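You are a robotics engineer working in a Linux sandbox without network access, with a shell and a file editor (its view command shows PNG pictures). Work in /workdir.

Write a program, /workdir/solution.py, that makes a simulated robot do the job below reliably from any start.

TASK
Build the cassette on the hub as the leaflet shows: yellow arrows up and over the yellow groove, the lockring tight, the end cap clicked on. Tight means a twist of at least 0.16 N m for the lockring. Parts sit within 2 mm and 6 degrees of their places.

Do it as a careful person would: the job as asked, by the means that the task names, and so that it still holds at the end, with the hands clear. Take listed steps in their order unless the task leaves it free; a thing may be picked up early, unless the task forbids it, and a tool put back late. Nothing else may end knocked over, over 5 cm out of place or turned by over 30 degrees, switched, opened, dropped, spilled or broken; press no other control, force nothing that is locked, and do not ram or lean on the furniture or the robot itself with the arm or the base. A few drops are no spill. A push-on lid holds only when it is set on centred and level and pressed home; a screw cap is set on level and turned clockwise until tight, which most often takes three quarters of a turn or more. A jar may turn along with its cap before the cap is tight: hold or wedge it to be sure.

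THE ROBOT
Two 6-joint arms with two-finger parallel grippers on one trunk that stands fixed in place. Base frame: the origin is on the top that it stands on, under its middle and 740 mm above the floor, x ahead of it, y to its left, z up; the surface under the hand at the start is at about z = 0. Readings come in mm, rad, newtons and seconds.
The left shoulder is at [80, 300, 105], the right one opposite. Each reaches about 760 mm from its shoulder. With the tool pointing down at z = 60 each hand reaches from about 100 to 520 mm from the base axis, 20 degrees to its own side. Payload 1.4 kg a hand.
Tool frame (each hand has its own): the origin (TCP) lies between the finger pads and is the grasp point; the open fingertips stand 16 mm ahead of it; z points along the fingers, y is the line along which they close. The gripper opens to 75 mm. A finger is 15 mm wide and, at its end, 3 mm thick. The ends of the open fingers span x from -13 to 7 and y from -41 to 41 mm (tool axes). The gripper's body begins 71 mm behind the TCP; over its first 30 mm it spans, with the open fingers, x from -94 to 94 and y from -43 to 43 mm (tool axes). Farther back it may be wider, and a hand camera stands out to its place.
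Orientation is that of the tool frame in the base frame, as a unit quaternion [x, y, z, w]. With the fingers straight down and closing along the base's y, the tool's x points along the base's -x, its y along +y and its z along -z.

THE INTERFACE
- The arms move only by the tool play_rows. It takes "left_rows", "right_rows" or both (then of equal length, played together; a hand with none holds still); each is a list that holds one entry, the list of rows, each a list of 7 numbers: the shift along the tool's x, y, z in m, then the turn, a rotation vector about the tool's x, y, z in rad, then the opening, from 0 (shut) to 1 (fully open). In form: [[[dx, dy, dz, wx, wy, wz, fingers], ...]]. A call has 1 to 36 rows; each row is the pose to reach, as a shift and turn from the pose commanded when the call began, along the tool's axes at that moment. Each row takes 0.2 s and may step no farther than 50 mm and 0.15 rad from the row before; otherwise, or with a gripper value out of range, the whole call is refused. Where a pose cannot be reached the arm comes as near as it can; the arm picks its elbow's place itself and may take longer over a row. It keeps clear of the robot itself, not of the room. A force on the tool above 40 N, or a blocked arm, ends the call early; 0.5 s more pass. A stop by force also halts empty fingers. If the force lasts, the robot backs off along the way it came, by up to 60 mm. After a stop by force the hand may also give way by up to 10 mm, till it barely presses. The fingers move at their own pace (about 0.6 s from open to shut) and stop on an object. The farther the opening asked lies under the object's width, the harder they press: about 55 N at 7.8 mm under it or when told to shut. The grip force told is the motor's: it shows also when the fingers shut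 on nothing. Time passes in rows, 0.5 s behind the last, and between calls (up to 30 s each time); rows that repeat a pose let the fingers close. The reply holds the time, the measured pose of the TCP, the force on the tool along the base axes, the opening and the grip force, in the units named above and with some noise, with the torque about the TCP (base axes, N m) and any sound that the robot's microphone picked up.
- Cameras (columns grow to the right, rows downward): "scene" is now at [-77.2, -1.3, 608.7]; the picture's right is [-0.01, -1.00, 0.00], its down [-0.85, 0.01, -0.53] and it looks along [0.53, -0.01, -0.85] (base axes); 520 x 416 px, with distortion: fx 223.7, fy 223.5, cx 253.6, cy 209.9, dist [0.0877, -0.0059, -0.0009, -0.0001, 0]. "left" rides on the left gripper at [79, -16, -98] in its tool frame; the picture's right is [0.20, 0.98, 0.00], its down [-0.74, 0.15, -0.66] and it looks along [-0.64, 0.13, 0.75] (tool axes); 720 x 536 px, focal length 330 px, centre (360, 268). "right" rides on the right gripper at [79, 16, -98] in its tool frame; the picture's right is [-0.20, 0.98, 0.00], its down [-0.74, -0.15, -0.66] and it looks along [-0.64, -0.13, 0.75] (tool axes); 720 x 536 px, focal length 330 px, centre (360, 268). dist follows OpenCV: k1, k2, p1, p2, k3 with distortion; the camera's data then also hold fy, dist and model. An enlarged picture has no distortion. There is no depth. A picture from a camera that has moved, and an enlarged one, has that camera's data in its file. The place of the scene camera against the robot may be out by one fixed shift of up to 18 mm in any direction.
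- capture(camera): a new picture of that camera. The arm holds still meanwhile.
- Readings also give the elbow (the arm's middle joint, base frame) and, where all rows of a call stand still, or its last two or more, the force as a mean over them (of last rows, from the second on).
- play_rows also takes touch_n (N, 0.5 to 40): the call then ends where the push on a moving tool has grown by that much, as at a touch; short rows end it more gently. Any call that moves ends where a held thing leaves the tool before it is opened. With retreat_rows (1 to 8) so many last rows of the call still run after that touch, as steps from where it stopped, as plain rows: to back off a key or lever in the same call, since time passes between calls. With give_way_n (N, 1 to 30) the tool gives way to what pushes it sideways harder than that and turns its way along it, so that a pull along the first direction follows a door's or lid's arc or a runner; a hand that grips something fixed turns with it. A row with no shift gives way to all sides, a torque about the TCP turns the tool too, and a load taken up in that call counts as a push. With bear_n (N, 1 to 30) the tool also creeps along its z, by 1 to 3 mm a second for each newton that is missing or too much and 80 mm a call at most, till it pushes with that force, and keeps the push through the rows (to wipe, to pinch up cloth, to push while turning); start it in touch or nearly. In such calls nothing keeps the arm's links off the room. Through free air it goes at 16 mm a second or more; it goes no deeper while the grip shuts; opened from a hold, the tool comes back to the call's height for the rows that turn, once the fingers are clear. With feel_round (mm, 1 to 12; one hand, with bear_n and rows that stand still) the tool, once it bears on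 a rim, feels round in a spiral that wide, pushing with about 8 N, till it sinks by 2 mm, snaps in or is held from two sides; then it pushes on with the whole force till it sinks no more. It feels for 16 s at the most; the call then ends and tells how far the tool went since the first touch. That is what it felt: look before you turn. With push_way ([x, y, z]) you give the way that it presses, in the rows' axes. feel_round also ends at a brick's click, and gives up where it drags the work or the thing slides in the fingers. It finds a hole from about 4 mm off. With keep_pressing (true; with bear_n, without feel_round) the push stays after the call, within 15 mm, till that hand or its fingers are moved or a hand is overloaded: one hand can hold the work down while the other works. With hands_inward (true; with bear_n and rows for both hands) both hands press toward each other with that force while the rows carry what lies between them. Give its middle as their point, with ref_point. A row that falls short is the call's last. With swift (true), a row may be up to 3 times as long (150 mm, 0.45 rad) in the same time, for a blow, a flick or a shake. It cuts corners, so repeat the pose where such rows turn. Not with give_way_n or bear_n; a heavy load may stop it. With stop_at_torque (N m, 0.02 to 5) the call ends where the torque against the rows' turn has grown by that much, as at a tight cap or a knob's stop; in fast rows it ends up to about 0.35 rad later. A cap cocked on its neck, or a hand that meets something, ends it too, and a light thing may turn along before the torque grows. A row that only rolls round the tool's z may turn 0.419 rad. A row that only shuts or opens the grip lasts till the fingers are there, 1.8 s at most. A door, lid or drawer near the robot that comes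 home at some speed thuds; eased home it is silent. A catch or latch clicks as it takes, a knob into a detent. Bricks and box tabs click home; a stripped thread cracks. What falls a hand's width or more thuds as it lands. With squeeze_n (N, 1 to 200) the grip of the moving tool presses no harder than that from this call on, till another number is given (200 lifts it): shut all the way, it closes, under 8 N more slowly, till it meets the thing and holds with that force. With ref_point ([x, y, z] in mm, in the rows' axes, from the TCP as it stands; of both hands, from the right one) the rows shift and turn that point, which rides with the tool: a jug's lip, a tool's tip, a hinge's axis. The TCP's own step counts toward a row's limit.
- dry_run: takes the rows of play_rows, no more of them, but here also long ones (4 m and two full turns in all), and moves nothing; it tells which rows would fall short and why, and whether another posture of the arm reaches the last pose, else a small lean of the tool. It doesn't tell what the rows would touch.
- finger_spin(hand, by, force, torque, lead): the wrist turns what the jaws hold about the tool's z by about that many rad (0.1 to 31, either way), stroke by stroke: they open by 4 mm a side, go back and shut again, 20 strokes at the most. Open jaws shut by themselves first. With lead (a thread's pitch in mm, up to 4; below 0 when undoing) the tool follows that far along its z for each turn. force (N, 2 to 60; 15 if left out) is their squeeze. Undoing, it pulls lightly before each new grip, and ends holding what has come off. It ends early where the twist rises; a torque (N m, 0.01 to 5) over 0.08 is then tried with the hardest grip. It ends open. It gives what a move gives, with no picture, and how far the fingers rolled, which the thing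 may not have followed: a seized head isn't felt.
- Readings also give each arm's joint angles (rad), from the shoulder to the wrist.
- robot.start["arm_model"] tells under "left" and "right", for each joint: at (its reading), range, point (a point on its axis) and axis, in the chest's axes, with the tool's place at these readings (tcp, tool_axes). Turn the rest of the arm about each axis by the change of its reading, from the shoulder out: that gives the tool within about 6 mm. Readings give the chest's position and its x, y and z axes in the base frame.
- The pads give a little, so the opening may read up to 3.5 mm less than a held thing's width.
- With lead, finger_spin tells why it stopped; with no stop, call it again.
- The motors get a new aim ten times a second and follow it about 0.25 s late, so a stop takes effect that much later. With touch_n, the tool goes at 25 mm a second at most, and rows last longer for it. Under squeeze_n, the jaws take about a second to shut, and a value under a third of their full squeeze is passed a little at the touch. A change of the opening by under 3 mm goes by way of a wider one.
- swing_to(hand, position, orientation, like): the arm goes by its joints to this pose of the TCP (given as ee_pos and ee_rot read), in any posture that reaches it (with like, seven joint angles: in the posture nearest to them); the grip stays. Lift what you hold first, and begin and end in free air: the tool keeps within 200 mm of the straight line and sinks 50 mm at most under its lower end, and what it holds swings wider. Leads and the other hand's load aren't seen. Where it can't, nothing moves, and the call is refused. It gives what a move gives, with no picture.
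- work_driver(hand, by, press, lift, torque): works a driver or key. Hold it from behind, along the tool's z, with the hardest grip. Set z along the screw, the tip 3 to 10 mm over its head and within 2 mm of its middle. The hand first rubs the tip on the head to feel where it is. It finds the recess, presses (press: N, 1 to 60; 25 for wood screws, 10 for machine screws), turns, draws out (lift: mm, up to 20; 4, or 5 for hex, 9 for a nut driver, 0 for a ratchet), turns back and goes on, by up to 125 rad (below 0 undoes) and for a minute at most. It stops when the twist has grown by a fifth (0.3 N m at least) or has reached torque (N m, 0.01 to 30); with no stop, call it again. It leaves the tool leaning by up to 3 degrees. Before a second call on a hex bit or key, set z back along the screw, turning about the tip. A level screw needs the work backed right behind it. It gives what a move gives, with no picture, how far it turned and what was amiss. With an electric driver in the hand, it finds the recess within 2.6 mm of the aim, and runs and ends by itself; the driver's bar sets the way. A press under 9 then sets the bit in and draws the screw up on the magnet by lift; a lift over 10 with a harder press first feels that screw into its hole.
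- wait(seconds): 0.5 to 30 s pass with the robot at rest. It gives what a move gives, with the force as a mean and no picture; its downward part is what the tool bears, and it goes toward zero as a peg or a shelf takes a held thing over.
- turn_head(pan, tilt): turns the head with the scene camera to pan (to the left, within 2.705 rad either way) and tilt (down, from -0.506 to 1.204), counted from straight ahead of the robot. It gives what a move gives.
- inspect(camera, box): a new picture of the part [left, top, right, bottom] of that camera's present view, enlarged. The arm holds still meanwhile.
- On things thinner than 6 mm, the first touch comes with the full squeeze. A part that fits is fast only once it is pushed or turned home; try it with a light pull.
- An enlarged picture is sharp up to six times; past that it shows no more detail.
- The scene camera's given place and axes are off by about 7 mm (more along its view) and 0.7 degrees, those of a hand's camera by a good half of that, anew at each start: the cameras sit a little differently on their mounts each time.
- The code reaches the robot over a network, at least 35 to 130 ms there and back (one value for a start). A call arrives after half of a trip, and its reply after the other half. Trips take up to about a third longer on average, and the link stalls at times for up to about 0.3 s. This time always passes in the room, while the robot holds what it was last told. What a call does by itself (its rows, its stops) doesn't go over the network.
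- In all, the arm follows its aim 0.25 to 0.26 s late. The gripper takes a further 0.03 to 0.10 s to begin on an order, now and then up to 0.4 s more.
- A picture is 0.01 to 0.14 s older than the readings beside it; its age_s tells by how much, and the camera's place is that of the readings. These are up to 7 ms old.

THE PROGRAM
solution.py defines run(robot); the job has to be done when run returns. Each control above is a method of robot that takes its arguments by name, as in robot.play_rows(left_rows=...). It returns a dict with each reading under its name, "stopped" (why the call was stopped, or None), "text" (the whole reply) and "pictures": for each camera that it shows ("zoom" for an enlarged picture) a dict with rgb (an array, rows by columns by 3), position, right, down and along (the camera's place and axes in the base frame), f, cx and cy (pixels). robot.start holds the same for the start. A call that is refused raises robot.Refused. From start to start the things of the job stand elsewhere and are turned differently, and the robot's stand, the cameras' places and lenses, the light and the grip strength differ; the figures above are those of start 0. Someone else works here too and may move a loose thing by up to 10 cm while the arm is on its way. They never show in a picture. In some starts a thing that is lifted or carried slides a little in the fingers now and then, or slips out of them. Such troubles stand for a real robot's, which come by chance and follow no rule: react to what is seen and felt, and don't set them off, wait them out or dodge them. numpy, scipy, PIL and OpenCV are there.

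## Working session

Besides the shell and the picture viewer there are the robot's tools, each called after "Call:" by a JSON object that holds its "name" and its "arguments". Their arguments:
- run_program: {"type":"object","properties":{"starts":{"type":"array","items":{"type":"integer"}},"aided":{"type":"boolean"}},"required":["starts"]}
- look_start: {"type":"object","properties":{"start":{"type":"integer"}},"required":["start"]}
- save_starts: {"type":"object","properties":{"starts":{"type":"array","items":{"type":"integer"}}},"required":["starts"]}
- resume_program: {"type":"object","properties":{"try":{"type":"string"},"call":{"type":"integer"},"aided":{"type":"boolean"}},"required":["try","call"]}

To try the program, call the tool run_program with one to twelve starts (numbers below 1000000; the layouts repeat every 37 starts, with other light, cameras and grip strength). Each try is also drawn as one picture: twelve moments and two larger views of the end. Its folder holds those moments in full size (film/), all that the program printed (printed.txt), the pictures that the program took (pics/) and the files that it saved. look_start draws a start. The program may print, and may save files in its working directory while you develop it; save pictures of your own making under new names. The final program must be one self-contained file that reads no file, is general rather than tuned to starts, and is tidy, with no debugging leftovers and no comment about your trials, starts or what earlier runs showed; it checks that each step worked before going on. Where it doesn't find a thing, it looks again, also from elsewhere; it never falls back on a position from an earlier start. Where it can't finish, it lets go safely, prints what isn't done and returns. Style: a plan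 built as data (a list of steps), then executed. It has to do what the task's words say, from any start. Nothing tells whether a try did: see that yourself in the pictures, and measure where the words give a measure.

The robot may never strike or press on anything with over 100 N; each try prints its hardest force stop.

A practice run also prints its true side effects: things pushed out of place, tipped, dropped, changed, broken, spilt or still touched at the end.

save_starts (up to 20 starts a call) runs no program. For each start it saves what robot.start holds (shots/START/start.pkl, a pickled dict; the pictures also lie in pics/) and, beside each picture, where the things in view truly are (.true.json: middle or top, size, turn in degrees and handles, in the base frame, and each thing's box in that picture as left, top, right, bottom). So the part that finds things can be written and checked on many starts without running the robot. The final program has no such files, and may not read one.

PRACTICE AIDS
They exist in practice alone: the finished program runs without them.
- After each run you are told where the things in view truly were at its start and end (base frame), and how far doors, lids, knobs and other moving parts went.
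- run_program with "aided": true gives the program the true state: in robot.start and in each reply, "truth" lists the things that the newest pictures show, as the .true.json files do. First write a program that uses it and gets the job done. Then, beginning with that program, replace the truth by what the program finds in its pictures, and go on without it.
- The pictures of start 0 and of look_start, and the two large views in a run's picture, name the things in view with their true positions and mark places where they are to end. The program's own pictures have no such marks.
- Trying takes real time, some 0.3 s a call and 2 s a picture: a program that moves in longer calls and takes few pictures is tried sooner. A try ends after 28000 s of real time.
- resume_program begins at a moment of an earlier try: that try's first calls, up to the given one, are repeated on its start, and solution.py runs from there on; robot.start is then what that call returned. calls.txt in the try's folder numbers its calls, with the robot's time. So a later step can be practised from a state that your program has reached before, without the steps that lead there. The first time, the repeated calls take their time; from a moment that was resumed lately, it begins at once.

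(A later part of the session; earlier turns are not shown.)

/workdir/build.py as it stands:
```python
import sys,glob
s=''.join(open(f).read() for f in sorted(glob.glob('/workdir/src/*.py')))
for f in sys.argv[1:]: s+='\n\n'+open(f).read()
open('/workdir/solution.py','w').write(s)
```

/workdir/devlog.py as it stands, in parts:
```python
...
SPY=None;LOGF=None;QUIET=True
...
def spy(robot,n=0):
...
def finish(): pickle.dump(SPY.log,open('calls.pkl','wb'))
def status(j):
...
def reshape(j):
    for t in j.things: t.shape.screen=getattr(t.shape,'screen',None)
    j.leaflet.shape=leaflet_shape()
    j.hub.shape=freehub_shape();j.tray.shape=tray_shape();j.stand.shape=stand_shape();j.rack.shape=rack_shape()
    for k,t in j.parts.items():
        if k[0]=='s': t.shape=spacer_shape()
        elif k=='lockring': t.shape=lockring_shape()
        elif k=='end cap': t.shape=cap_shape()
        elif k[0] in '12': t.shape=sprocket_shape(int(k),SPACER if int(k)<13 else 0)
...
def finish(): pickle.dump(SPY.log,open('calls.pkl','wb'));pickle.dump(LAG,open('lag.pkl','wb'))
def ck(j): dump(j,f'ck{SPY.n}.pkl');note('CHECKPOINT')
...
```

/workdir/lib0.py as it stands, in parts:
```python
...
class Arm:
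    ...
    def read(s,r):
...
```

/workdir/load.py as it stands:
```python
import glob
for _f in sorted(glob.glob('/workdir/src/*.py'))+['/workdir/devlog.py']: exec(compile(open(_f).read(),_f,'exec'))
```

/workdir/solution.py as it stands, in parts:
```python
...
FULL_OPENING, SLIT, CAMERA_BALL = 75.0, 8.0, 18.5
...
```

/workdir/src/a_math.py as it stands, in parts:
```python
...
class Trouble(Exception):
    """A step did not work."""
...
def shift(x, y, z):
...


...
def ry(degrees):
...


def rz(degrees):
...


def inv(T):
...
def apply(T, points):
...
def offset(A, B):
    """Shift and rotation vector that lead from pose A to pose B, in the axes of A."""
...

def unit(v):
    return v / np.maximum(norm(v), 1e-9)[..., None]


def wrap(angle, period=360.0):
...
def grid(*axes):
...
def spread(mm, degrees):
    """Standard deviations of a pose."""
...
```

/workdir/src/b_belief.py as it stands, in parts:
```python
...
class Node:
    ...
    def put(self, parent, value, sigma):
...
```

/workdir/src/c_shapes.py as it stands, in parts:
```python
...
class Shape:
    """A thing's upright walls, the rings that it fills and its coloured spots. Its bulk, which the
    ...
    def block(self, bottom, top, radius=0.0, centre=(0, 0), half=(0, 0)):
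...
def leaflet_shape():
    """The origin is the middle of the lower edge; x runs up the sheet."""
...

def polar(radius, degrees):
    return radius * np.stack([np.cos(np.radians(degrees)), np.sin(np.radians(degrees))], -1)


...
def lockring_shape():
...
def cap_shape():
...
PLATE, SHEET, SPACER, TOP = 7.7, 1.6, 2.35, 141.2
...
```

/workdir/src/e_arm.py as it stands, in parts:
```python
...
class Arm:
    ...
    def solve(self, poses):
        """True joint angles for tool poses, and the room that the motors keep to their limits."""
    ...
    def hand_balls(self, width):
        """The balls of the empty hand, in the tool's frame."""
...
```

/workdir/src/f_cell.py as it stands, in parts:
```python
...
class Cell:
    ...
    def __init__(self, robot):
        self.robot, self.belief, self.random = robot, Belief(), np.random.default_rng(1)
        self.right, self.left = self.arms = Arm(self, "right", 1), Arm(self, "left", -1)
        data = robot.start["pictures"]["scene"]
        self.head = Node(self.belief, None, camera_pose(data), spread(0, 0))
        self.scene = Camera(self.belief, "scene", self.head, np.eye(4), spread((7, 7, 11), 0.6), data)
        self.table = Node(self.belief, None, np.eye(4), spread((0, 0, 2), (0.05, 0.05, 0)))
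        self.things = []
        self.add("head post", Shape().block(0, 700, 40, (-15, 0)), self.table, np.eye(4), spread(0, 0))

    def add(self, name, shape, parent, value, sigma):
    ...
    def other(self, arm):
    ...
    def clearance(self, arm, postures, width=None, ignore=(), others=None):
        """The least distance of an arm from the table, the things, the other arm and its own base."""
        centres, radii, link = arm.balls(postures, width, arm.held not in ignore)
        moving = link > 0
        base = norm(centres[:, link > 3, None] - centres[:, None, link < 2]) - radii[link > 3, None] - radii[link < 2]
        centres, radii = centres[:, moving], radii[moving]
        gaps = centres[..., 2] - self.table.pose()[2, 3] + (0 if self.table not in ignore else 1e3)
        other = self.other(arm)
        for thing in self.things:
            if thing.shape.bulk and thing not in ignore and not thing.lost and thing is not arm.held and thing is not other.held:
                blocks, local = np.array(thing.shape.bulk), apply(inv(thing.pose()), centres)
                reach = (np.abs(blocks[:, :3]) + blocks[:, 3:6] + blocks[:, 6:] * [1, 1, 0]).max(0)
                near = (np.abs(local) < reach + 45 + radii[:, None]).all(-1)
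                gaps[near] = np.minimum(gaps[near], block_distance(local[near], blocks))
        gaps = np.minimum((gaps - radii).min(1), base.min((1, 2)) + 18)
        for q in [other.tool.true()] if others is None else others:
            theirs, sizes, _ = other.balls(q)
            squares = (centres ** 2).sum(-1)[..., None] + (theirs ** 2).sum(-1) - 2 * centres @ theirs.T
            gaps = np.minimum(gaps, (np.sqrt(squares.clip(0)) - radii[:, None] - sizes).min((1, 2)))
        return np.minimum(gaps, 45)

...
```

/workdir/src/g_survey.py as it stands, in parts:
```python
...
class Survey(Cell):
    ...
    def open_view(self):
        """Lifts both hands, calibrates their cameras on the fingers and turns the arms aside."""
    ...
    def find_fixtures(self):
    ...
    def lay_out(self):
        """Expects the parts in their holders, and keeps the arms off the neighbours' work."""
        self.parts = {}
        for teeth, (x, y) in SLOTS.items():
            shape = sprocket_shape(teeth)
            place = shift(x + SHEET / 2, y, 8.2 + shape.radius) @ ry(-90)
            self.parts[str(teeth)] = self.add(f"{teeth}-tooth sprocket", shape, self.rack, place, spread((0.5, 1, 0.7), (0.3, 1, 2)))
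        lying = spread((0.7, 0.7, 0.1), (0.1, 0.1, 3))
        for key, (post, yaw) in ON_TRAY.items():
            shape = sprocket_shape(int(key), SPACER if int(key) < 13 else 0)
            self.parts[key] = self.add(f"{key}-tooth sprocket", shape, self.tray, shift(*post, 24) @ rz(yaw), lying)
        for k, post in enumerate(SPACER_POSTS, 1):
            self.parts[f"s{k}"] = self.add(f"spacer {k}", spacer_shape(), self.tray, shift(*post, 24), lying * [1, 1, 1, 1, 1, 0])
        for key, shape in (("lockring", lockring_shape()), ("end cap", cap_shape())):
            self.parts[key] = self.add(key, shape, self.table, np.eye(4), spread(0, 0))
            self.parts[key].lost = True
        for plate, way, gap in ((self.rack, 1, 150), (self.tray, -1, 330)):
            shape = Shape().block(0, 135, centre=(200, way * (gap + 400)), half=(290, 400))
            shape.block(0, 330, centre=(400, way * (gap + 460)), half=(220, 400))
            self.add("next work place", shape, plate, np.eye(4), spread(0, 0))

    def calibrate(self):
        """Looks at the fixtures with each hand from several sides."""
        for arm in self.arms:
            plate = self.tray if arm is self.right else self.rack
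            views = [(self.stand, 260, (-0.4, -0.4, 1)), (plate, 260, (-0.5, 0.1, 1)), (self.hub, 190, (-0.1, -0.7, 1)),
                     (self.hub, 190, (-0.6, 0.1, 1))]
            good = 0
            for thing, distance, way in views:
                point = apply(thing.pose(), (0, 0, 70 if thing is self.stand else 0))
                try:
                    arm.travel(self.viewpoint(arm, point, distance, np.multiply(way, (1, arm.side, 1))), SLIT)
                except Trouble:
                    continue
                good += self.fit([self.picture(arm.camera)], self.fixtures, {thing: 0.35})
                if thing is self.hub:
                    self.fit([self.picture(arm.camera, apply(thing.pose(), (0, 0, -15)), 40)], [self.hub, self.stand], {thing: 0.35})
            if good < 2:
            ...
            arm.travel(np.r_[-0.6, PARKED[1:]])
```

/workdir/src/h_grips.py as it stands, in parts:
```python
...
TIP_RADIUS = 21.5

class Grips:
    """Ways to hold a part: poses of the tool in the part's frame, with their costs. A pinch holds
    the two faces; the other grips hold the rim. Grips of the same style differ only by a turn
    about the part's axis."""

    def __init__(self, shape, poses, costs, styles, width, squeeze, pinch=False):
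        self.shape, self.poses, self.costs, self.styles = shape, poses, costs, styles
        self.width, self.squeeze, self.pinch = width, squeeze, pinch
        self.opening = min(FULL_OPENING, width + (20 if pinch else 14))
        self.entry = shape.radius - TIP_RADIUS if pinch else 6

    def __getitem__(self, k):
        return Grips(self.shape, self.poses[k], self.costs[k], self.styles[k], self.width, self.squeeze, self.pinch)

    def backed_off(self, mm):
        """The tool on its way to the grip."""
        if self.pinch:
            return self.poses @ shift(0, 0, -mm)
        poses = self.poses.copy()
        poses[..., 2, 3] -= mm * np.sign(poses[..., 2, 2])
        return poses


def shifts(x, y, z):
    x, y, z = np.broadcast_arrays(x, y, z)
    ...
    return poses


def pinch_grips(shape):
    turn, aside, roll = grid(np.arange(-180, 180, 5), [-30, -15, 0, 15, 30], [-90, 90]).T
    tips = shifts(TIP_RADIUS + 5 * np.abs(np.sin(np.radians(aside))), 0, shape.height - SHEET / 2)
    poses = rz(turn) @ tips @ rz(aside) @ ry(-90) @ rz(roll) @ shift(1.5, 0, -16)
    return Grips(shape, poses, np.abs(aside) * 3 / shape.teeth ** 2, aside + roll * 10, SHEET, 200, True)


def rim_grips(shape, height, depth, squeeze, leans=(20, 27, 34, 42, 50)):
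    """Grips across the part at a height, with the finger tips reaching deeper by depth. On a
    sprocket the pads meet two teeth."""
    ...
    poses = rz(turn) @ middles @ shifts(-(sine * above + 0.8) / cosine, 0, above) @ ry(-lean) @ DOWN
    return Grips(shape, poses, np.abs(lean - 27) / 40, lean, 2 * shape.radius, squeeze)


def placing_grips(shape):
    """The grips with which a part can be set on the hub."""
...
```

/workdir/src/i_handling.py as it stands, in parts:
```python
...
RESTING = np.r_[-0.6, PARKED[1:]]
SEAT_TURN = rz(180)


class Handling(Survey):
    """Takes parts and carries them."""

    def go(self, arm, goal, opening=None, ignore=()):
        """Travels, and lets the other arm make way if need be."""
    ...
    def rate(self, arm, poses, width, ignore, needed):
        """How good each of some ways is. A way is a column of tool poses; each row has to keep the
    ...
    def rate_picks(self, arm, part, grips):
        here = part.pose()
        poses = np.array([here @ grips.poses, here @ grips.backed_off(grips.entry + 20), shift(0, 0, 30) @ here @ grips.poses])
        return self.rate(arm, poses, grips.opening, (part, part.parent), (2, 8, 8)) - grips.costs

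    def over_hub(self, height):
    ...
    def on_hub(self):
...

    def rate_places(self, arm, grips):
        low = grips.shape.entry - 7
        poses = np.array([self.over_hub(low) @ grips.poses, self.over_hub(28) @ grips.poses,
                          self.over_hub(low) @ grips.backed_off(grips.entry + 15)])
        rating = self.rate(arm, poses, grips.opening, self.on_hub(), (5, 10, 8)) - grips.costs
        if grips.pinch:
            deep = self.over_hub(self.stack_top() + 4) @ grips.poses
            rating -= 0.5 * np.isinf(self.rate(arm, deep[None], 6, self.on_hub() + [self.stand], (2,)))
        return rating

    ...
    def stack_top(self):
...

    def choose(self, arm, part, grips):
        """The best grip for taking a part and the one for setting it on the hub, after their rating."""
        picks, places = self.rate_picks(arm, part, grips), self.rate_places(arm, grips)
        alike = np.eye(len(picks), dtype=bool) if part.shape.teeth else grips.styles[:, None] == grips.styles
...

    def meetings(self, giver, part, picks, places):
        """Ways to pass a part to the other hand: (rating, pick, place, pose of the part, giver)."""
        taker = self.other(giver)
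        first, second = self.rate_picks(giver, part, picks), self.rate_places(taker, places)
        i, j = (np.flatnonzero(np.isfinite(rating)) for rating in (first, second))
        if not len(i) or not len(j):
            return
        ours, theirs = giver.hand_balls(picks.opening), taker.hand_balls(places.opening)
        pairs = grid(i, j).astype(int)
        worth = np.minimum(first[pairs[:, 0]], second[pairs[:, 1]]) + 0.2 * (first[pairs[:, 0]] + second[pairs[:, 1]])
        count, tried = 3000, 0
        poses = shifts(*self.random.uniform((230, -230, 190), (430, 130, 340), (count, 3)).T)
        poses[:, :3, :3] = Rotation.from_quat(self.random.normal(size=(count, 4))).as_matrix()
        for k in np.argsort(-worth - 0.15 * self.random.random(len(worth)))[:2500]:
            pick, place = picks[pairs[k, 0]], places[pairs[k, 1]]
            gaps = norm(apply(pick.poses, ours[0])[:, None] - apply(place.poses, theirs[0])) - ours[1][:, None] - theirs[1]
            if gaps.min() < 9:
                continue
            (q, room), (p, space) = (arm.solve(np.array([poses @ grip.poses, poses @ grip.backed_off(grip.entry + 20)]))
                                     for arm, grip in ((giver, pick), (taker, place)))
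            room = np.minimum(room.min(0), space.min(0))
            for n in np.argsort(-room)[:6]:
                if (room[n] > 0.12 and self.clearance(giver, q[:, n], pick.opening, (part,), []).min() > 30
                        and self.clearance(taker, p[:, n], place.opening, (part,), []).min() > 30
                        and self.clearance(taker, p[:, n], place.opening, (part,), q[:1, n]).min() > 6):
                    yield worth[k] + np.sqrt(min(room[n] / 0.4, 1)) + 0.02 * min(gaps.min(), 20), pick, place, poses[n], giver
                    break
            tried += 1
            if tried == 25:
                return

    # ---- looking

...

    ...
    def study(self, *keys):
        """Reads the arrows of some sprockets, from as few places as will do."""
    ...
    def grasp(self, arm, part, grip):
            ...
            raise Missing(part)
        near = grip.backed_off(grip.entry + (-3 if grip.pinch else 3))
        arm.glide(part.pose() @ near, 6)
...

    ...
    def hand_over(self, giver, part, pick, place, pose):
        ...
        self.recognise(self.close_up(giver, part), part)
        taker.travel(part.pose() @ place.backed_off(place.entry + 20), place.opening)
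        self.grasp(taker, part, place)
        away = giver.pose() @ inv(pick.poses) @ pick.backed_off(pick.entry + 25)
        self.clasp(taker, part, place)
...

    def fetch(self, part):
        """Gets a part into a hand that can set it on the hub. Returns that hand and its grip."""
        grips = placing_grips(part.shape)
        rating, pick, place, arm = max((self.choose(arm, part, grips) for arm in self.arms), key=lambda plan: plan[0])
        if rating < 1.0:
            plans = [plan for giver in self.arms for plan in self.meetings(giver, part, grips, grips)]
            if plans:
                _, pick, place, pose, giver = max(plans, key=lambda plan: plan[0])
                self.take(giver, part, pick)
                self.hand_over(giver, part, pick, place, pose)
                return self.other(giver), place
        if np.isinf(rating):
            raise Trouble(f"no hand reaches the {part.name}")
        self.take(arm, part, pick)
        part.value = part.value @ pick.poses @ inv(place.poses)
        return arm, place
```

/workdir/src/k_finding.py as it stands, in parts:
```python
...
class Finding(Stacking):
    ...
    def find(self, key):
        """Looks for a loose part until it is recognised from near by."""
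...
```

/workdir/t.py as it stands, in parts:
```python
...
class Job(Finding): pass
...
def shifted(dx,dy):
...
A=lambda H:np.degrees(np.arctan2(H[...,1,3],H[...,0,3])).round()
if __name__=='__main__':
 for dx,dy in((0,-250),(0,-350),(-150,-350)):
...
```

View /tmp/m.png

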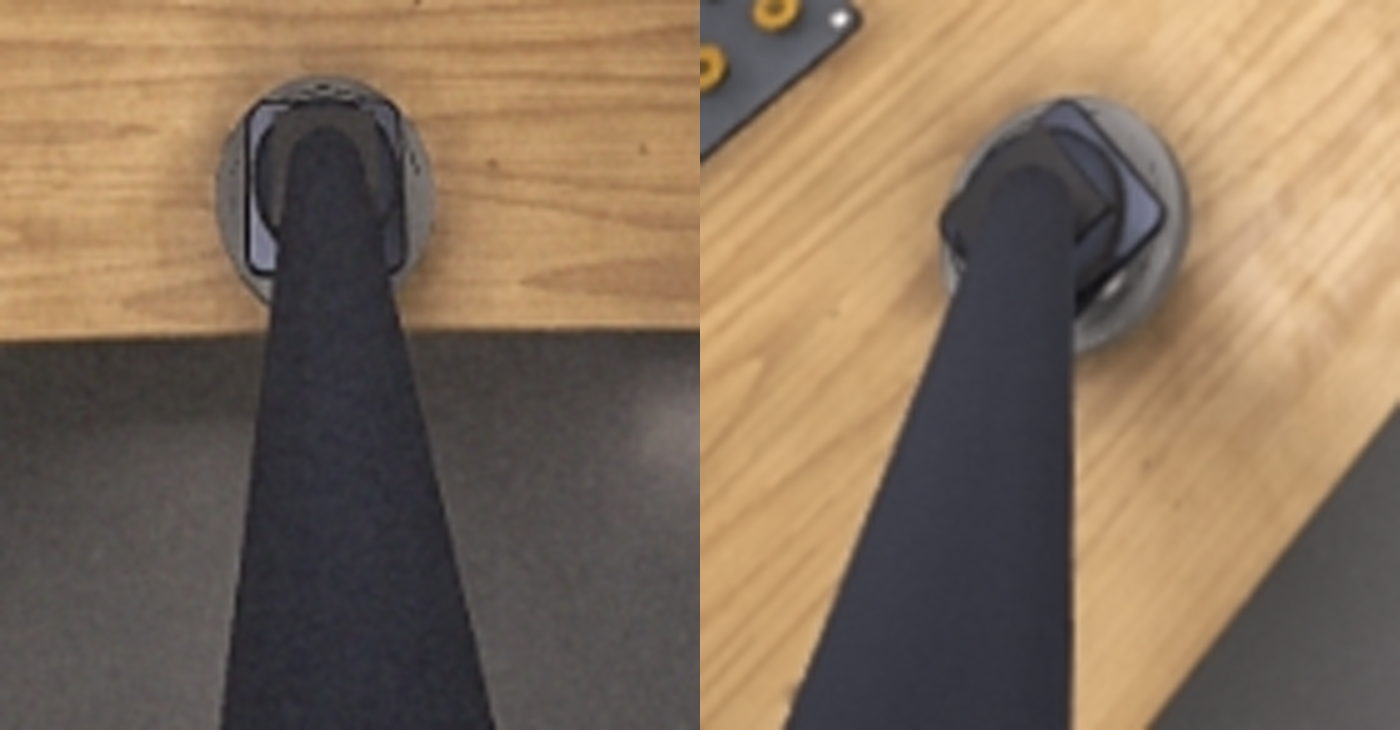

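```bash
cd /workdir; python - <<'E'
import re
def sub(f,a,b):
    s=open(f).read();assert s.count(a)==1,(f,a,s.count(a));open(f,'w').write(s.replace(a,b))
sub('src/f_cell.py','''        self.add("head post", Shape().block(0, 700, 40, (-15, 0)), self.table, np.eye(4), spread(0, 0))
''','''        self.add("head post", post_shape(), self.table, np.eye(4), spread(0, 0))
''')
sub('src/c_shapes.py','''def polar(radius, degrees):''','''def post_shape():
    """The pole that carries the head; it leans back."""
    return Shape().block(0, 110, 48).block(110, 250, 32, (-12, 0)).block(250, 450, 45, (-50, 0)).block(450, 700, 65, (-85, 0))


def neighbours_shape():
    """The room that the work places on either side take up, from the foot of the hub."""
    shape = Shape().block(0, 55, centre=(150, 790), half=(290, 400)).block(0, 140, centre=(280, 790), half=(220, 400))
    shape.block(0, 135, centre=(200, -945), half=(290, 400))
    return shape.block(0, 330, centre=(370, 830), half=(220, 400)).block(0, 330, centre=(400, -1005), half=(220, 400))


def polar(radius, degrees):''')
s=open('src/g_survey.py').read()
a=s.index('        for plate, way, gap in ((self.rack');b=s.index('\n    def calibrate')
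s=s[:a]+'        self.add("next work places", neighbours_shape(), self.stand, np.eye(4), spread(0, 0))\n'+s[b:]
open('src/g_survey.py','w').write(s)

s=open('src/h_grips.py').read()
a=s.index('class Grips');b=s.index('def shifts')
s=s[:a]+'''class Grips:
    """Ways to hold a part: poses of the tool in the part's frame, with their costs and how far the
    fingers reach over the part. A pinch holds the two faces; the other grips hold the rim. Grips
    of the same style differ only by a turn about the part's axis."""

    def __init__(self, poses, costs, styles, entry, width, squeeze):
        self.poses, self.costs, self.styles, self.entry = poses, costs, styles, entry
        self.width, self.squeeze, self.pinch = width, squeeze, width == SHEET
        self.opening = min(FULL_OPENING, width + (20 if self.pinch else 14))

    def __getitem__(self, k):
        return Grips(self.poses[k], self.costs[k], self.styles[k], self.entry[k], self.width, self.squeeze)

    def backed_off(self, mm):
        """The tool on its way to the grip, with the finger tips some mm clear of the part."""
        if self.pinch:
            return self.poses @ shifts(0, 0, -self.entry - mm)
        return shifts(0, 0, -(self.entry + mm) * np.sign(self.poses[..., 2, 2])) @ self.poses


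'''+s[b:]
a=s.index('def pinch_grips');b=s.index('def rim_grips')
s=s[:a]+'''def pinch_grips(shape, asides=(-30, -15, 0, 15, 30)):
    """Grips on the faces, pointing at the bore or aside of it."""
    turn, aside, roll = grid(np.arange(-180, 180, 5), asides, [-90, 90]).T
    tip = np.where(np.abs(aside) > 40, max(shape.radius - 13, 28), TIP_RADIUS + 5 * np.abs(np.sin(np.radians(aside))))
    poses = rz(turn) @ shifts(tip, 0, shape.height - SHEET / 2) @ rz(aside) @ ry(-90) @ rz(roll) @ shift(1.5, 0, -16)
    entry = shape.radius - tip * np.cos(np.radians(aside))
    return Grips(poses, np.minimum(np.abs(aside), 30) * 3 / shape.teeth ** 2, aside + roll * 10, entry, SHEET, 200)


'''+s[b:]
s=s.replace("return Grips(shape, poses, np.abs(lean - 27) / 40, lean, 2 * shape.radius, squeeze)","return Grips(poses, np.abs(lean - 27) / 40, lean, np.full(len(lean), 6.0), 2 * shape.radius, squeeze)")
s+='''

def passing_grips(shape):
    """The grips with which a part can be taken and passed to the other hand."""
    return pinch_grips(shape, (-70, -50, -25, 0, 25, 50, 70)) if shape.radius > 31 else placing_grips(shape)
'''
open('src/h_grips.py','w').write(s)

s=open('src/i_handling.py').read()
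s=s.replace("grips.backed_off(grips.entry + 20)","grips.backed_off(20)").replace("grips.backed_off(grips.entry + 15)","grips.backed_off(15)")
s=s.replace("grip.backed_off(grip.entry + 20)","grip.backed_off(20)").replace("place.backed_off(place.entry + 20)","place.backed_off(20)").replace("pick.backed_off(pick.entry + 25)","pick.backed_off(25)")
s=s.replace("grip.backed_off(grip.entry + (-3 if grip.pinch else 3))","grip.backed_off(-3 if grip.pinch else 3)")
s=s.replace('''    def rate_places(self, arm, grips):
        low = grips.shape.entry - 7
''','''    def rate_places(self, arm, part, grips):
        low = part.shape.entry - 7
''').replace("self.rate_places(arm, grips)","self.rate_places(arm, part, grips)")
s=s.replace('''            deep = self.over_hub(self.stack_top() + 4) @ grips.poses
            rating -= 0.5 * np.isinf(self.rate(arm, deep[None], 6, self.on_hub() + [self.stand], (2,)))
''','''            for height in np.linspace(self.stack_top() + 4, low, 3, endpoint=False):
                deep = self.over_hub(height) @ grips.poses
                rating -= 0.17 * np.isinf(self.rate(arm, deep[None], 6, self.on_hub() + [self.stand], (2,)))
''')
a=s.index('    def meetings');b=s.index('    # ---- looking')
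s=s[:a]+'''    def meetings(self, giver, part, picks, places):
        """Ways to pass a part to the other hand: (rating, pick, place, pose of the part, giver)."""
        taker = self.other(giver)
        first, second = self.rate_picks(giver, part, picks), self.rate_places(taker, part, places)
        (picks, first), (places, second) = ((grips[np.isfinite(rating)], rating[np.isfinite(rating)])
                                            for grips, rating in ((picks, first), (places, second)))
        if not len(first) or not len(second):
            return
        (ours, radii), (theirs, sizes) = giver.hand_balls(picks.opening), taker.hand_balls(places.opening)
        theirs = apply(places.poses, theirs)
        gaps = np.array([(distances(theirs, balls) - sizes[:, None] - radii).min((1, 2)) for balls in apply(picks.poses, ours)])
        worth = np.minimum(first[:, None], second) + 0.2 * (first[:, None] + second) + 0.03 * np.minimum(gaps, 20)
        worth[gaps < 7] = -np.inf
        poses = shifts(*self.random.uniform((200, -220, 190), (450, 160, 380), (8000, 3)).T)
        poses[:, :3, :3] = Rotation.from_quat(self.random.normal(size=(len(poses), 4))).as_matrix()
        for k in np.argsort(-worth - 0.2 * self.random.random(worth.shape), None)[:min(20, np.isfinite(worth).sum())]:
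            i, j = np.unravel_index(k, worth.shape)
            able = poses[giver.solve(poses @ picks[i].poses)[1] > 0.12]
            (q, room), (p, space) = (arm.solve(np.array([able @ grip.poses, able @ grip.backed_off(20)]))
                                     for arm, grip in ((giver, picks[i]), (taker, places[j])))
            room = np.minimum(room.min(0), space.min(0))
            for n in np.argsort(-room)[:12]:
                if (room[n] > 0.12 and self.clearance(giver, q[:, n], picks.opening, (part,), []).min() > 30
                        and self.clearance(taker, p[:, n], places.opening, (part,), []).min() > 30
                        and self.clearance(taker, p[:, n], places.opening, (part,), q[:1, n]).min() > 6):
                    yield worth[i, j] + np.sqrt(min(room[n] / 0.4, 1)), picks[i], places[j], able[n], giver
                    break

'''+s[b:]
s=s.replace("self.meetings(giver, part, grips, grips)","self.meetings(giver, part, passing_grips(part.shape), grips)")
open('src/i_handling.py','w').write(s)
sub('src/a_math.py','''def unit(v):''','''def distances(these, those):
    squares = (these ** 2).sum(-1)[..., None] + (those ** 2).sum(-1) - 2 * these @ those.T
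    return np.sqrt(squares.clip(0))


def unit(v):''')
sub('src/f_cell.py','''            squares = (centres ** 2).sum(-1)[..., None] + (theirs ** 2).sum(-1) - 2 * centres @ theirs.T
            gaps = np.minimum(gaps, (np.sqrt(squares.clip(0)) - radii[:, None] - sizes).min((1, 2)))
''','''            gaps = np.minimum(gaps, (distances(centres, theirs) - radii[:, None] - sizes).min((1, 2)))
''')
sub('devlog.py',"    j.leaflet.shape=leaflet_shape()\n","""    j.leaflet.shape=leaflet_shape();j.things[0].shape=post_shape()
    old=[t for t in j.things if t.name.startswith('next work')]
    for t in old: t.shape=Shape()
    old[0].shape=neighbours_shape();old[0].parent=j.stand
    if 'lockring' not in j.parts:
        for key, shape in (("lockring", lockring_shape()), ("end cap", cap_shape())):
            j.parts[key] = j.add(key, shape, j.table, np.eye(4), spread(0, 0));j.parts[key].lost = True
""")
E
cat > t2.py <<'E'
exec(open('t.py').read().split("if __name__")[0])
for dx,dy in((0,0),(0,-250),(0,-300),(0,-350),(-50,-350),(-100,-350),(-150,-350)):
  j=shifted(dx,dy);print(dx,dy)
  for k in('25','23','21','19','17','15'):
    p=j.parts[k];g=placing_grips(p.shape);t=time.time()
    r,pick,place,arm=max((j.choose(a,p,g) for a in j.arms),key=lambda c:c[0]);o=[k,arm.name,round(r,2)]
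    if r<1:
        P=[x for a in j.arms for x in j.meetings(a,p,passing_grips(p.shape),g)]
        if P:
            w,pick,place,pose,giver=max(P,key=lambda c:c[0]);D=lambda H:np.degrees(np.arctan2(-H[1,2],-H[0,2])).round()
            o+=[len(P),round(w,2),giver.name,D(pick.poses),pick.styles,D(place.poses),place.styles,pose[:3,3],'pick',j.rate_picks(giver,p,pick[None]),'place',j.rate_places(j.other(giver),p,place[None])]
    print(*o,round(time.time()-t,1))
    p.put(j.hub,shift(0,0,j.stack_top())@SEAT_TURN,spread(0,0));s=j.parts['s%d'%((27-int(k))//2)]
    s.put(j.hub,shift(0,0,j.stack_top())@SEAT_TURN,spread(0,0))
E
python t2.py
```

```text
0 0
25 left 1.15 0.3
23 left 1.2 0.3
21 left 1.59 0.2
19 left 1.74 0.2
17 left 1.83 0.2
15 left 1.81 0.2
0 -250
25 right -inf 20 2.47 right -30.0 -900.0 -115.0 900.0 [428.07 -10.72 342.73] pick [1.7] place [0.44] 0.9
23 right -inf 20 3.39 right -15.0 -900.0 -115.0 900.0 [ 372.87 -187.89  313.88] pick [1.44] place [1.25] 0.9
21 right -inf 20 3.82 right -15.0 -900.0 -100.0 900.0 [429.48 -44.42 359.41] pick [1.59] place [1.59] 1.0
19 right -inf 23 3.85 right -15.0 -900.0 -100.0 900.0 [318.3  -15.98 379.16] pick [1.7] place [1.59] 1.2
17 right -inf 20 3.84 right -15.0 -900.0 -100.0 -900.0 [432.46  33.25 231.36] pick [1.65] place [1.59] 1.2
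15 right -inf 40 3.85 right -20.0 -900.0 -105.0 -900.0 [ 378.48 -194.47  329.31] pick [1.7] place [1.59] 1.9
0 -300
25 right -inf 0.6
23 right -inf 20 2.59 right 5.0 830.0 -65.0 -915.0 [436.64  74.57 232.58] pick [0.94] place [0.96] 0.9
21 right -inf 20 3.79 right -15.0 900.0 -100.0 900.0 [433.9   94.55 283.34] pick [1.56] place [1.59] 1.0
19 right -inf 40 3.85 right -15.0 -900.0 -100.0 900.0 [345.54  75.88 278.43] pick [1.7] place [1.59] 1.4
17 right 0.96 40 3.85 right -15.0 -900.0 -100.0 -900.0 [418.48 -85.48 334.64] pick [1.68] place [1.59] 1.5
15 right -inf 40 3.85 right -20.0 -900.0 -110.0 -900.0 [ 423.48 -210.72  206.07] pick [1.7] place [1.59] 1.5
0 -350
25 right -inf 0.5
23 right -inf 16 2.86 right 10.0 830.0 -65.0 -915.0 [ 359.26 -103.82  271.25] pick [0.92] place [0.96] 0.7
21 right 1.08 0.2
19 right -inf 40 3.74 right -25.0 -900.0 -115.0 -900.0 [426.76 -65.56 353.47] pick [1.7] place [1.5] 1.3
17 right 1.21 0.2
15 right 1.62 0.2
-50 -350
25 right -inf 0.5
23 right -inf 20 2.92 right 10.0 830.0 -65.0 -915.0 [427.35 -87.39 263.71] pick [1.] place [0.96] 0.8
21 right -inf 20 3.66 right -10.0 -900.0 -95.0 900.0 [325.95 130.97 354.96] pick [1.45] place [1.59] 0.9
19 right -inf 20 3.85 right -30.0 -900.0 -115.0 -900.0 [421.85  39.05 315.46] pick [1.7] place [1.59] 0.9
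17 right -inf 20 3.85 right -15.0 -900.0 -115.0 -900.0 [ 437.21 -163.33  342.3 ] pick [1.7] place [1.59] 1.1
15 right -inf 20 3.78 right -15.0 -900.0 -100.0 -900.0 [ 349.13 -191.82  204.39] pick [1.55] place [1.59] 1.0
-100 -350
25 right -inf 20 2.31 right -25.0 -900.0 -110.0 915.0 [414.37   6.   363.09] pick [1.67] place [0.34] 1.0
23 right -inf 20 3.23 right -15.0 900.0 -110.0 915.0 [370.08  81.4  305.79] pick [1.4] place [1.13] 1.0
21 right -inf 20 3.6 right -15.0 -900.0 -105.0 900.0 [351.24  60.38 357.46] pick [1.4] place [1.59] 0.8
19 right -inf 20 3.85 right -30.0 -900.0 -115.0 -900.0 [425.51 -40.63 245.2 ] pick [1.7] place [1.59] 1.0
17 right -inf 20 3.85 right -30.0 -900.0 -120.0 -900.0 [274.92 -79.99 191.2 ] pick [1.7] place [1.59] 1.0
15 right -inf 20 3.65 right -15.0 -900.0 -120.0 -900.0 [ 338.31 -168.44  271.96] pick [1.44] place [1.59] 1.0
-150 -350
25 right -inf 20 3.81 right -30.0 -900.0 -115.0 900.0 [285.91  18.04 307.27] pick [1.7] place [1.59] 1.0
23 right -inf 20 3.46 right -5.0 -900.0 -115.0 900.0 [276.52 -94.67 369.23] pick [1.32] place [1.59] 0.8
21 right -inf 20 3.45 right -10.0 -900.0 -105.0 900.0 [275.76  51.84 363.81] pick [1.28] place [1.59] 0.7
19 right -inf 20 3.85 right -25.0 -900.0 -120.0 -900.0 [293.39  79.72 209.83] pick [1.7] place [1.59] 0.9
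17 right -inf 20 3.85 right -25.0 -900.0 -120.0 -900.0 [275.69 -32.8  257.1 ] pick [1.7] place [1.59] 1.0
15 right -inf 20 3.5 right -10.0 -900.0 -110.0 -900.0 [ 332.73 -182.89  339.12] pick [1.32] place [1.59] 0.9
```

```bash
cd /workdir; python - <<'E'
s=open('src/h_grips.py').read()
s=s[:s.index('\n\ndef passing_grips')]
s=s.replace('''    """Ways to hold a part: poses of the tool in the part's frame, with their costs and how far the
    fingers reach over the part. A pinch holds the two faces; the other grips hold the rim. Grips
    of the same style differ only by a turn about the part's axis."""
''','''    """Ways to hold a part: poses of the tool in the part's frame, with their costs. The fingers
    reach over the part by entry. A pinch holds the two faces; the other grips hold the rim. Grips
    of the same style differ only by a turn about the part's axis."""
''').replace("self.styles[k], self.entry[k], self.width","self.styles[k], self.entry, self.width")
s=s.replace("return self.poses @ shifts(0, 0, -self.entry - mm)","return self.poses @ shift(0, 0, -self.entry - mm)")
s=s.replace('''        return shifts(0, 0, -(self.entry + mm) * np.sign(self.poses[..., 2, 2])) @ self.poses
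''','''        return shifts(0, 0, -(self.entry + mm) * np.sign(self.poses[..., 2, 2])) @ self.poses

    def sides(self):
        """The directions in which the hand stands from the part's axis, in degrees."""
        return np.degrees(np.arctan2(-self.poses[..., 1, 2], -self.poses[..., 0, 2]))
''')
a=s.index('def pinch_grips');b=s.index('def rim_grips')
s=s[:a]+'''def pinch_grips(shape):
    """Grips on the faces, pointing at the bore or a little aside of it."""
    turn, aside, roll = grid(np.arange(-180, 180, 5), [-30, -15, 0, 15, 30], [-90, 90]).T
    tips = shifts(TIP_RADIUS + 5 * np.abs(np.sin(np.radians(aside))), 0, shape.height - SHEET / 2)
    poses = rz(turn) @ tips @ rz(aside) @ ry(-90) @ rz(roll) @ shift(1.5, 0, -16)
    return Grips(poses, np.abs(aside) * 3 / shape.teeth ** 2, aside + roll * 10, shape.radius - TIP_RADIUS, SHEET, 200)


'''+s[b:]
s=s.replace("np.full(len(lean), 6.0)","6.0")
open('src/h_grips.py','w').write(s)

s=open('src/i_handling.py').read()
a=s.index('    def choose');b=s.index('    # ---- looking')
s=s[:a]+'''    def choose(self, part, grips, picks, places):
        """The rating of the best grip for both taking a part and setting it on the hub, and its two
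        numbers: a round part may be set on with another turn."""
        alike = np.eye(len(picks), dtype=bool) if part.shape.teeth else grips.styles[:, None] == grips.styles
        ratings = np.where(alike, joint_rating(picks, places), -np.inf)
        return ratings.max(), *np.unravel_index(ratings.argmax(), ratings.shape)

    def meeting(self, giver, part, grips, offered, wanted):
        """The best way to pass a part to the other hand, by the ratings of the grips for each: the
        numbers of the two grips and the pose of the part, or None."""
        taker = self.other(giver)
        first, second = (np.flatnonzero(np.isfinite(rating)) for rating in (offered, wanted))
        if not len(first) or not len(second):
            return None
        (ours, radii), (theirs, sizes) = giver.hand_balls(grips.opening), taker.hand_balls(grips.opening)
        theirs = apply(grips.poses[second], theirs)
        gaps = np.array([(distances(theirs, balls) - sizes[:, None] - radii).min((1, 2)) for balls in apply(grips.poses[first], ours)])
        worth = np.where(gaps > 9, joint_rating(offered[first], wanted[second]) + 0.03 * np.minimum(gaps, 20), -np.inf)
        poses = shifts(*self.random.uniform((220, -220, 200), (420, 160, 360), (8000, 3)).T)
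        poses[:, :3, :3] = Rotation.from_quat(self.random.normal(size=(len(poses), 4))).as_matrix()
        best = -np.inf, None
        for k in np.argsort(-worth - 0.2 * self.random.random(worth.shape), None)[:min(20, np.isfinite(worth).sum())]:
            i, j = first[k // len(second)], second[k % len(second)]
            able = poses[giver.solve(poses @ grips.poses[i])[1] > 0.12]
            (q, room), (p, space) = (arm.solve(np.array([able @ grip.poses, able @ grip.backed_off(20)]))
                                     for arm, grip in ((giver, grips[i]), (taker, grips[j])))
            room = np.minimum(room.min(0), space.min(0))
            for n in np.argsort(-room)[:12]:
                rating = worth.flat[k] + np.sqrt(np.clip(room[n] / 0.4, 0, 1))
                if (room[n] > 0.12 and rating > best[0]
                        and self.clearance(giver, q[:, n], grips.opening, (part,), []).min() > 30
                        and self.clearance(taker, p[:, n], grips.opening, (part,), []).min() > 30
                        and self.clearance(taker, p[:, n], grips.opening, (part,), q[:1, n]).min() > 6):
                    best = rating, (i, j, able[n])
        return best[1]

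    def relay(self, giver, part, grips, offered, places):
        """Meetings that bring a part into a good grip for the hub. Where the hands would be in each
        other's way, they pass it to and fro, a third of a turn further each time."""
        meetings, good = [], max(rating.max() for rating in places.values()) - 0.4
        for _ in range(3):
            taker = self.other(giver)
            last = self.meeting(giver, part, grips, offered, np.where(places[taker] > good, places[taker], -np.inf))
            if last:
                return meetings + [last]
            further = np.abs(wrap(grips.sides() - grips.sides()[offered.argmax()] - 120)) < 12
            meetings.append(self.meeting(giver, part, grips, offered, np.where(further, 1.5 - grips.costs, -np.inf)))
            if not meetings[-1]:
                break
            giver, offered = taker, np.where(np.arange(len(offered)) == meetings[-1][1], 1.5, -np.inf)
        return []

'''+s[b:]
s=s.replace('''SEAT_TURN = rz(180)
''','''SEAT_TURN = rz(180)


def joint_rating(first, second):
    """Ratings of all pairs; the worse of the two counts most."""
    return np.minimum(first[:, None], second) + 0.2 * (first[:, None] + second)
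''')
a=s.index('    def fetch')
s=s[:a]+'''    def fetch(self, part):
        """Gets a part into a hand that can set it on the hub. Returns that hand and its grip."""
        grips = placing_grips(part.shape)
        picks = {arm: self.rate_picks(arm, part, grips) for arm in self.arms}
        places = {arm: self.rate_places(arm, part, grips) for arm in self.arms}
        choices = {arm: self.choose(part, grips, picks[arm], places[arm]) for arm in self.arms}
        arm = max(self.arms, key=lambda arm: choices[arm][0] + 0.1 * arm.side)
        rating, pick, place = choices[arm]
        if rating < 0.9 and grips.pinch:
            giver = max(self.arms, key=lambda arm: picks[arm].max())
            meetings = self.relay(giver, part, grips, np.where(picks[giver] > picks[giver].max() - 0.4, picks[giver], -np.inf), places)
            if meetings:
                self.take(giver, part, grips[meetings[0][0]])
                for pick, place, pose in meetings:
                    self.hand_over(giver, part, grips[pick], grips[place], pose)
                    giver = self.other(giver)
                return giver, grips[place]
        if np.isinf(rating):
            raise Trouble(f"no hand reaches the {part.name}")
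        self.take(arm, part, grips[pick])
        part.value = part.value @ grips.poses[pick] @ inv(grips.poses[place])
        return arm, grips[place]
'''
open('src/i_handling.py','w').write(s)
E
cat > t2.py <<'E'
exec(open('t.py').read().split("if __name__")[0])
def take(self,arm,part,g): print('  take',arm.name,g.sides().round(),g.styles,self.rate_picks(arm,part,g[None]),end='')
def ho(self,giver,part,pick,place,pose): print(' -> ',place.sides().round(),place.styles,pose[:3,3].round(),end='')
Job.take=take;Job.hand_over=ho
for dx,dy in((0,0),(0,-250),(0,-300),(0,-350),(-50,-350),(-100,-350),(-150,-350)):
  j=shifted(dx,dy);print(dx,dy)
  for k in('25','23','21','19','17','15'):
    p=j.parts[k];t=time.time();print(k,end='')
    a,g=j.fetch(p);print(' place',a.name,j.rate_places(a,p,g[None]),round(time.time()-t,1))
    p.put(j.hub,shift(0,0,j.stack_top())@SEAT_TURN,spread(0,0));s=j.parts['s%d'%((27-int(k))//2)]
    s.put(j.hub,shift(0,0,j.stack_top())@SEAT_TURN,spread(0,0))
E
python t2.py
```

```text
0 0
25  take left 5.0 870.0 [0.93] place left [0.81] 0.3
23  take left 5.0 -900.0 [1.23] place left [0.88] 0.3
21  take left -0.0 900.0 [1.19] place left [1.28] 0.3
19  take left -5.0 900.0 [1.31] place left [1.35] 0.3
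17  take left -5.0 -900.0 [1.38] place left [1.39] 0.3
15  take left -0.0 900.0 [1.46] place left [1.35] 0.3
0 -250
25  take right -30.0 -900.0 [1.7] ->  90.0 -900.0 [226.   3. 356.] ->  -155.0 900.0 [331.  -7. 209.] ->  -30.0 900.0 [368. -80. 333.] place left [1.59] 0.9
23  take left 35.0 900.0 [1.7] ->  160.0 -900.0 [341.  96. 330.] ->  -30.0 900.0 [234.  11. 296.] place left [1.59] 0.7
21  take left 35.0 900.0 [1.7] ->  145.0 900.0 [414.  75. 242.] ->  -100.0 900.0 [ 383. -127.  292.] place left [1.59] 0.7
19  take right -15.0 -900.0 [1.7] ->  -100.0 900.0 [413. -96. 291.] place left [1.59] 0.5
17  take right -15.0 -900.0 [1.65] ->  -100.0 -900.0 [419. -94. 335.] place left [1.59] 0.5
15  take right -20.0 -900.0 [1.7] ->  -105.0 -900.0 [ 374. -195.  285.] place left [1.59] 0.5
0 -300
25  take left 35.0 915.0 [1.63] ->  145.0 -900.0 [372.   1. 309.] ->  -15.0 900.0 [266.  23. 291.] place left [1.59] 0.6
23  take left 45.0 900.0 [1.7] ->  175.0 900.0 [372. 150. 259.] ->  -35.0 -915.0 [223.  13. 332.] place left [1.51] 0.6
21  take left 35.0 900.0 [1.7] ->  145.0 -900.0 [409.  13. 229.] ->  -95.0 900.0 [372.  69. 321.] place left [1.59] 0.6
19  take right -15.0 -900.0 [1.7] ->  -100.0 900.0 [355.  -2. 275.] place left [1.59] 0.4
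17  take right -15.0 -900.0 [1.68] ->  -100.0 -900.0 [ 312. -118.  234.] place left [1.59] 0.5
15  take right -25.0 -900.0 [1.7] ->  -110.0 -900.0 [ 417. -161.  291.] place left [1.59] 0.4
0 -350
25  take left 35.0 900.0 [1.7] ->  150.0 900.0 [257.  29. 321.] ->  -20.0 900.0 [224.  44. 322.] place left [1.59] 0.6
23  take left 50.0 900.0 [1.7] ->  170.0 900.0 [318.  76. 347.] ->  -35.0 900.0 [284.  58. 354.] place left [1.56] 0.6
21  take right 15.0 -900.0 [1.16] place right [0.63] 0.2
19  take right -25.0 -900.0 [1.7] ->  -115.0 -900.0 [384.  36. 258.] place left [1.5] 0.4
17  take right -45.0 915.0 [1.31] place right [0.7] 0.2
15  take right 15.0 -900.0 [1.39] place right [1.04] 0.2
-50 -350
25  take left 30.0 900.0 [1.7] ->  150.0 900.0 [257.  29. 321.] ->  -45.0 -915.0 [275.  51. 277.] place left [1.48] 0.6
23  take left 45.0 900.0 [1.7] ->  165.0 -900.0 [315. -16. 317.] ->  -35.0 900.0 [297.  -6. 203.] place left [1.56] 0.7
21  take left 40.0 900.0 [1.7] ->  155.0 -900.0 [ 331. -120.  351.] ->  -100.0 900.0 [335.  17. 292.] place left [1.57] 0.7
19  take right -25.0 -900.0 [1.7] ->  -115.0 -900.0 [272. -64. 333.] place left [1.59] 0.5
17  take right -20.0 -900.0 [1.7] ->  -115.0 -900.0 [352. -84. 355.] place left [1.59] 0.5
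15  take left 30.0 900.0 [1.7] ->  150.0 900.0 [287.  84. 262.] ->  -95.0 900.0 [312.  49. 267.] place left [1.59] 0.7
-100 -350
25  take right -30.0 -900.0 [1.7] ->  90.0 900.0 [280.  14. 294.] ->  -145.0 900.0 [298.  -2. 349.] ->  -35.0 900.0 [311. -85. 255.] place left [1.5] 0.8
23  take left 50.0 900.0 [1.7] ->  160.0 -900.0 [ 343. -125.  311.] ->  -35.0 900.0 [313.  99. 293.] place left [1.55] 0.6
21  take left 35.0 900.0 [1.7] ->  155.0 900.0 [257. -19. 309.] ->  -105.0 900.0 [283.  42. 355.] place left [1.59] 0.7
19  take right -20.0 -900.0 [1.7] ->  -115.0 -900.0 [293. -60. 287.] place left [1.59] 0.5
17  take right -30.0 -900.0 [1.7] ->  -120.0 -900.0 [272. -82. 270.] place left [1.59] 0.5
15  take left 55.0 900.0 [1.7] ->  150.0 900.0 [376. -86. 332.] ->  -120.0 -900.0 [ 375. -127.  353.] place left [1.59] 0.7
-150 -350
25  take right -30.0 -900.0 [1.7] ->  -115.0 900.0 [289.  18. 299.] place left [1.59] 0.6
23  take left 55.0 900.0 [1.7] ->  145.0 900.0 [294.  18. 218.] ->  -115.0 900.0 [306. -88. 349.] place left [1.59] 0.7
21  take left 40.0 885.0 [1.6] ->  155.0 900.0 [311.  36. 329.] ->  -115.0 900.0 [363.  -9. 326.] place left [1.59] 1.1
19  take right -25.0 -900.0 [1.7] ->  -120.0 -900.0 [278. -89. 357.] place left [1.59] 0.6
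17  take right -30.0 -900.0 [1.7] ->  -120.0 -900.0 [354. -99. 201.] place left [1.59] 0.5
15  take left 55.0 900.0 [1.7] ->  145.0 900.0 [332.  56. 251.] ->  -120.0 -900.0 [289. -38. 351.] place left [1.59] 0.7
```

```bash
cd /workdir; python - <<'E'
s=open('src/i_handling.py').read()
a=s.index('        if rating < 0.9 and grips.pinch:');b=s.index('        if np.isinf(rating):')
s=s[:a]+'''        if rating < 1.05 and grips.pinch:
            good = max(rating.max() for rating in picks.values()) - 0.5
            relays = {giver: self.relay(giver, part, grips, np.where(picks[giver] > good, picks[giver], -np.inf), places)
                      for giver in self.arms}
            giver = min(self.arms, key=lambda arm: len(relays[arm]) or np.inf)
            if relays[giver]:
                self.take(giver, part, grips[relays[giver][0][0]])
                for pick, place, pose in relays[giver]:
                    self.hand_over(giver, part, grips[pick], grips[place], pose)
                    giver = self.other(giver)
                return giver, grips[place]
'''+s[b:]
s=s.replace('''        for _ in range(3):
            taker = self.other(giver)
            last =''','''        for _ in range(3 * np.isfinite(offered).any()):
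            taker = self.other(giver)
            last =''')
open('src/i_handling.py','w').write(s)
E
python t2.py | awk '{print $1,$2,$3,$4,gsub("->","->"),$(NF-2),$(NF-1),$NF}' | head -60
cat > x5.py <<'E'
class Job(Finding): pass
def run(robot):
    j=Job(spy(robot));t=time.time()
    try:
        j.open_view();j.find_fixtures();j.calibrate();status(j);ck(j)
        for k in('lockring','end cap'):
            try:
                j.find(k);p=j.parts[k];T=inv(j.stand.pose())@p.pose();g=placing_grips(p.shape)
                print(k,p.pose()[:3,3].round(),'axis',T[:3,2],'q %.2f'%j.quality[p],[round(float(j.choose(p,g,j.rate_picks(a,p,g),j.rate_places(a,p,g))[0]),2) for a in j.arms])
            except Trouble as e: print(k,e)
        j.study('14','13','12','11');j.study('25','23','21','19','17','15');ck(j)
        print([round(np.degrees(offset(np.eye(4),j.parts[k].value)[5])) for k in('14','13','12','11')])
    finally: finish();print('real',round(time.time()-t),'clock',[c[3]['clock'] for c in SPY.log if 'clock' in c[3]][-1])
E
python build.py devlog.py x5.py
```

```text
0 0   0 0 0 0 0
25 take left 5.0 0 left [0.81] 0.4
23 take left 5.0 0 left [0.88] 0.3
21 take left -0.0 0 left [1.28] 0.3
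19 take left -5.0 0 left [1.35] 0.3
17 take left -5.0 0 left [1.39] 0.3
15 take left -0.0 0 left [1.35] 0.3
0 -250   0 0 -250 0 -250
25 take left 35.0 2 left [1.52] 1.8
23 take right -15.0 1 left [1.25] 1.2
21 take right -15.0 1 left [1.59] 1.3
19 take right -15.0 1 left [1.59] 1.7
17 take right -15.0 1 left [1.59] 2.0
15 take right -20.0 1 left [1.59] 1.2
0 -300   0 0 -300 0 -300
25 take left 35.0 2 left [1.49] 1.6
23 take left 50.0 2 left [1.59] 1.8
21 take right -15.0 1 left [1.59] 1.0
19 take right -15.0 1 left [1.59] 1.1
17 take right -15.0 1 left [1.59] 1.1
15 take right -25.0 1 left [1.59] 1.4
0 -350   0 0 -350 0 -350
25 take left 35.0 2 left [1.59] 2.1
23 take left 55.0 2 left [1.56] 1.6
21 take right -5.0 1 left [1.27] 1.1
19 take right -25.0 1 left [1.5] 1.1
17 take right -45.0 0 right [0.7] 0.3
15 take right 15.0 0 right [1.04] 0.3
-50 -350   0 -50 -350 -50 -350
25 take left 35.0 2 left [1.59] 1.7
23 take left 45.0 2 left [1.56] 2.3
21 take right -15.0 1 left [1.57] 1.8
19 take right -20.0 1 left [1.59] 2.2
17 take right -15.0 1 left [1.59] 1.5
15 take right -15.0 1 left [1.59] 1.3
-100 -350   0 -100 -350 -100 -350
25 take left 30.0 2 left [1.42] 1.4
23 take left 55.0 2 left [1.55] 1.3
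21 take right -10.0 1 left [1.59] 1.1
19 take right -30.0 1 left [1.59] 1.1
17 take right -30.0 1 left [1.59] 1.1
15 take right -10.0 1 left [1.59] 1.0
-150 -350   0 -150 -350 -150 -350
25 take right -30.0 1 left [1.59] 1.0
23 take right -15.0 1 left [1.59] 1.0
21 take right -10.0 1 left [1.44] 1.0
19 take right -25.0 1 left [1.59] 1.0
17 take right -15.0 1 left [1.59] 1.3
15 take right -10.0 1 left [1.59] 1.1
```

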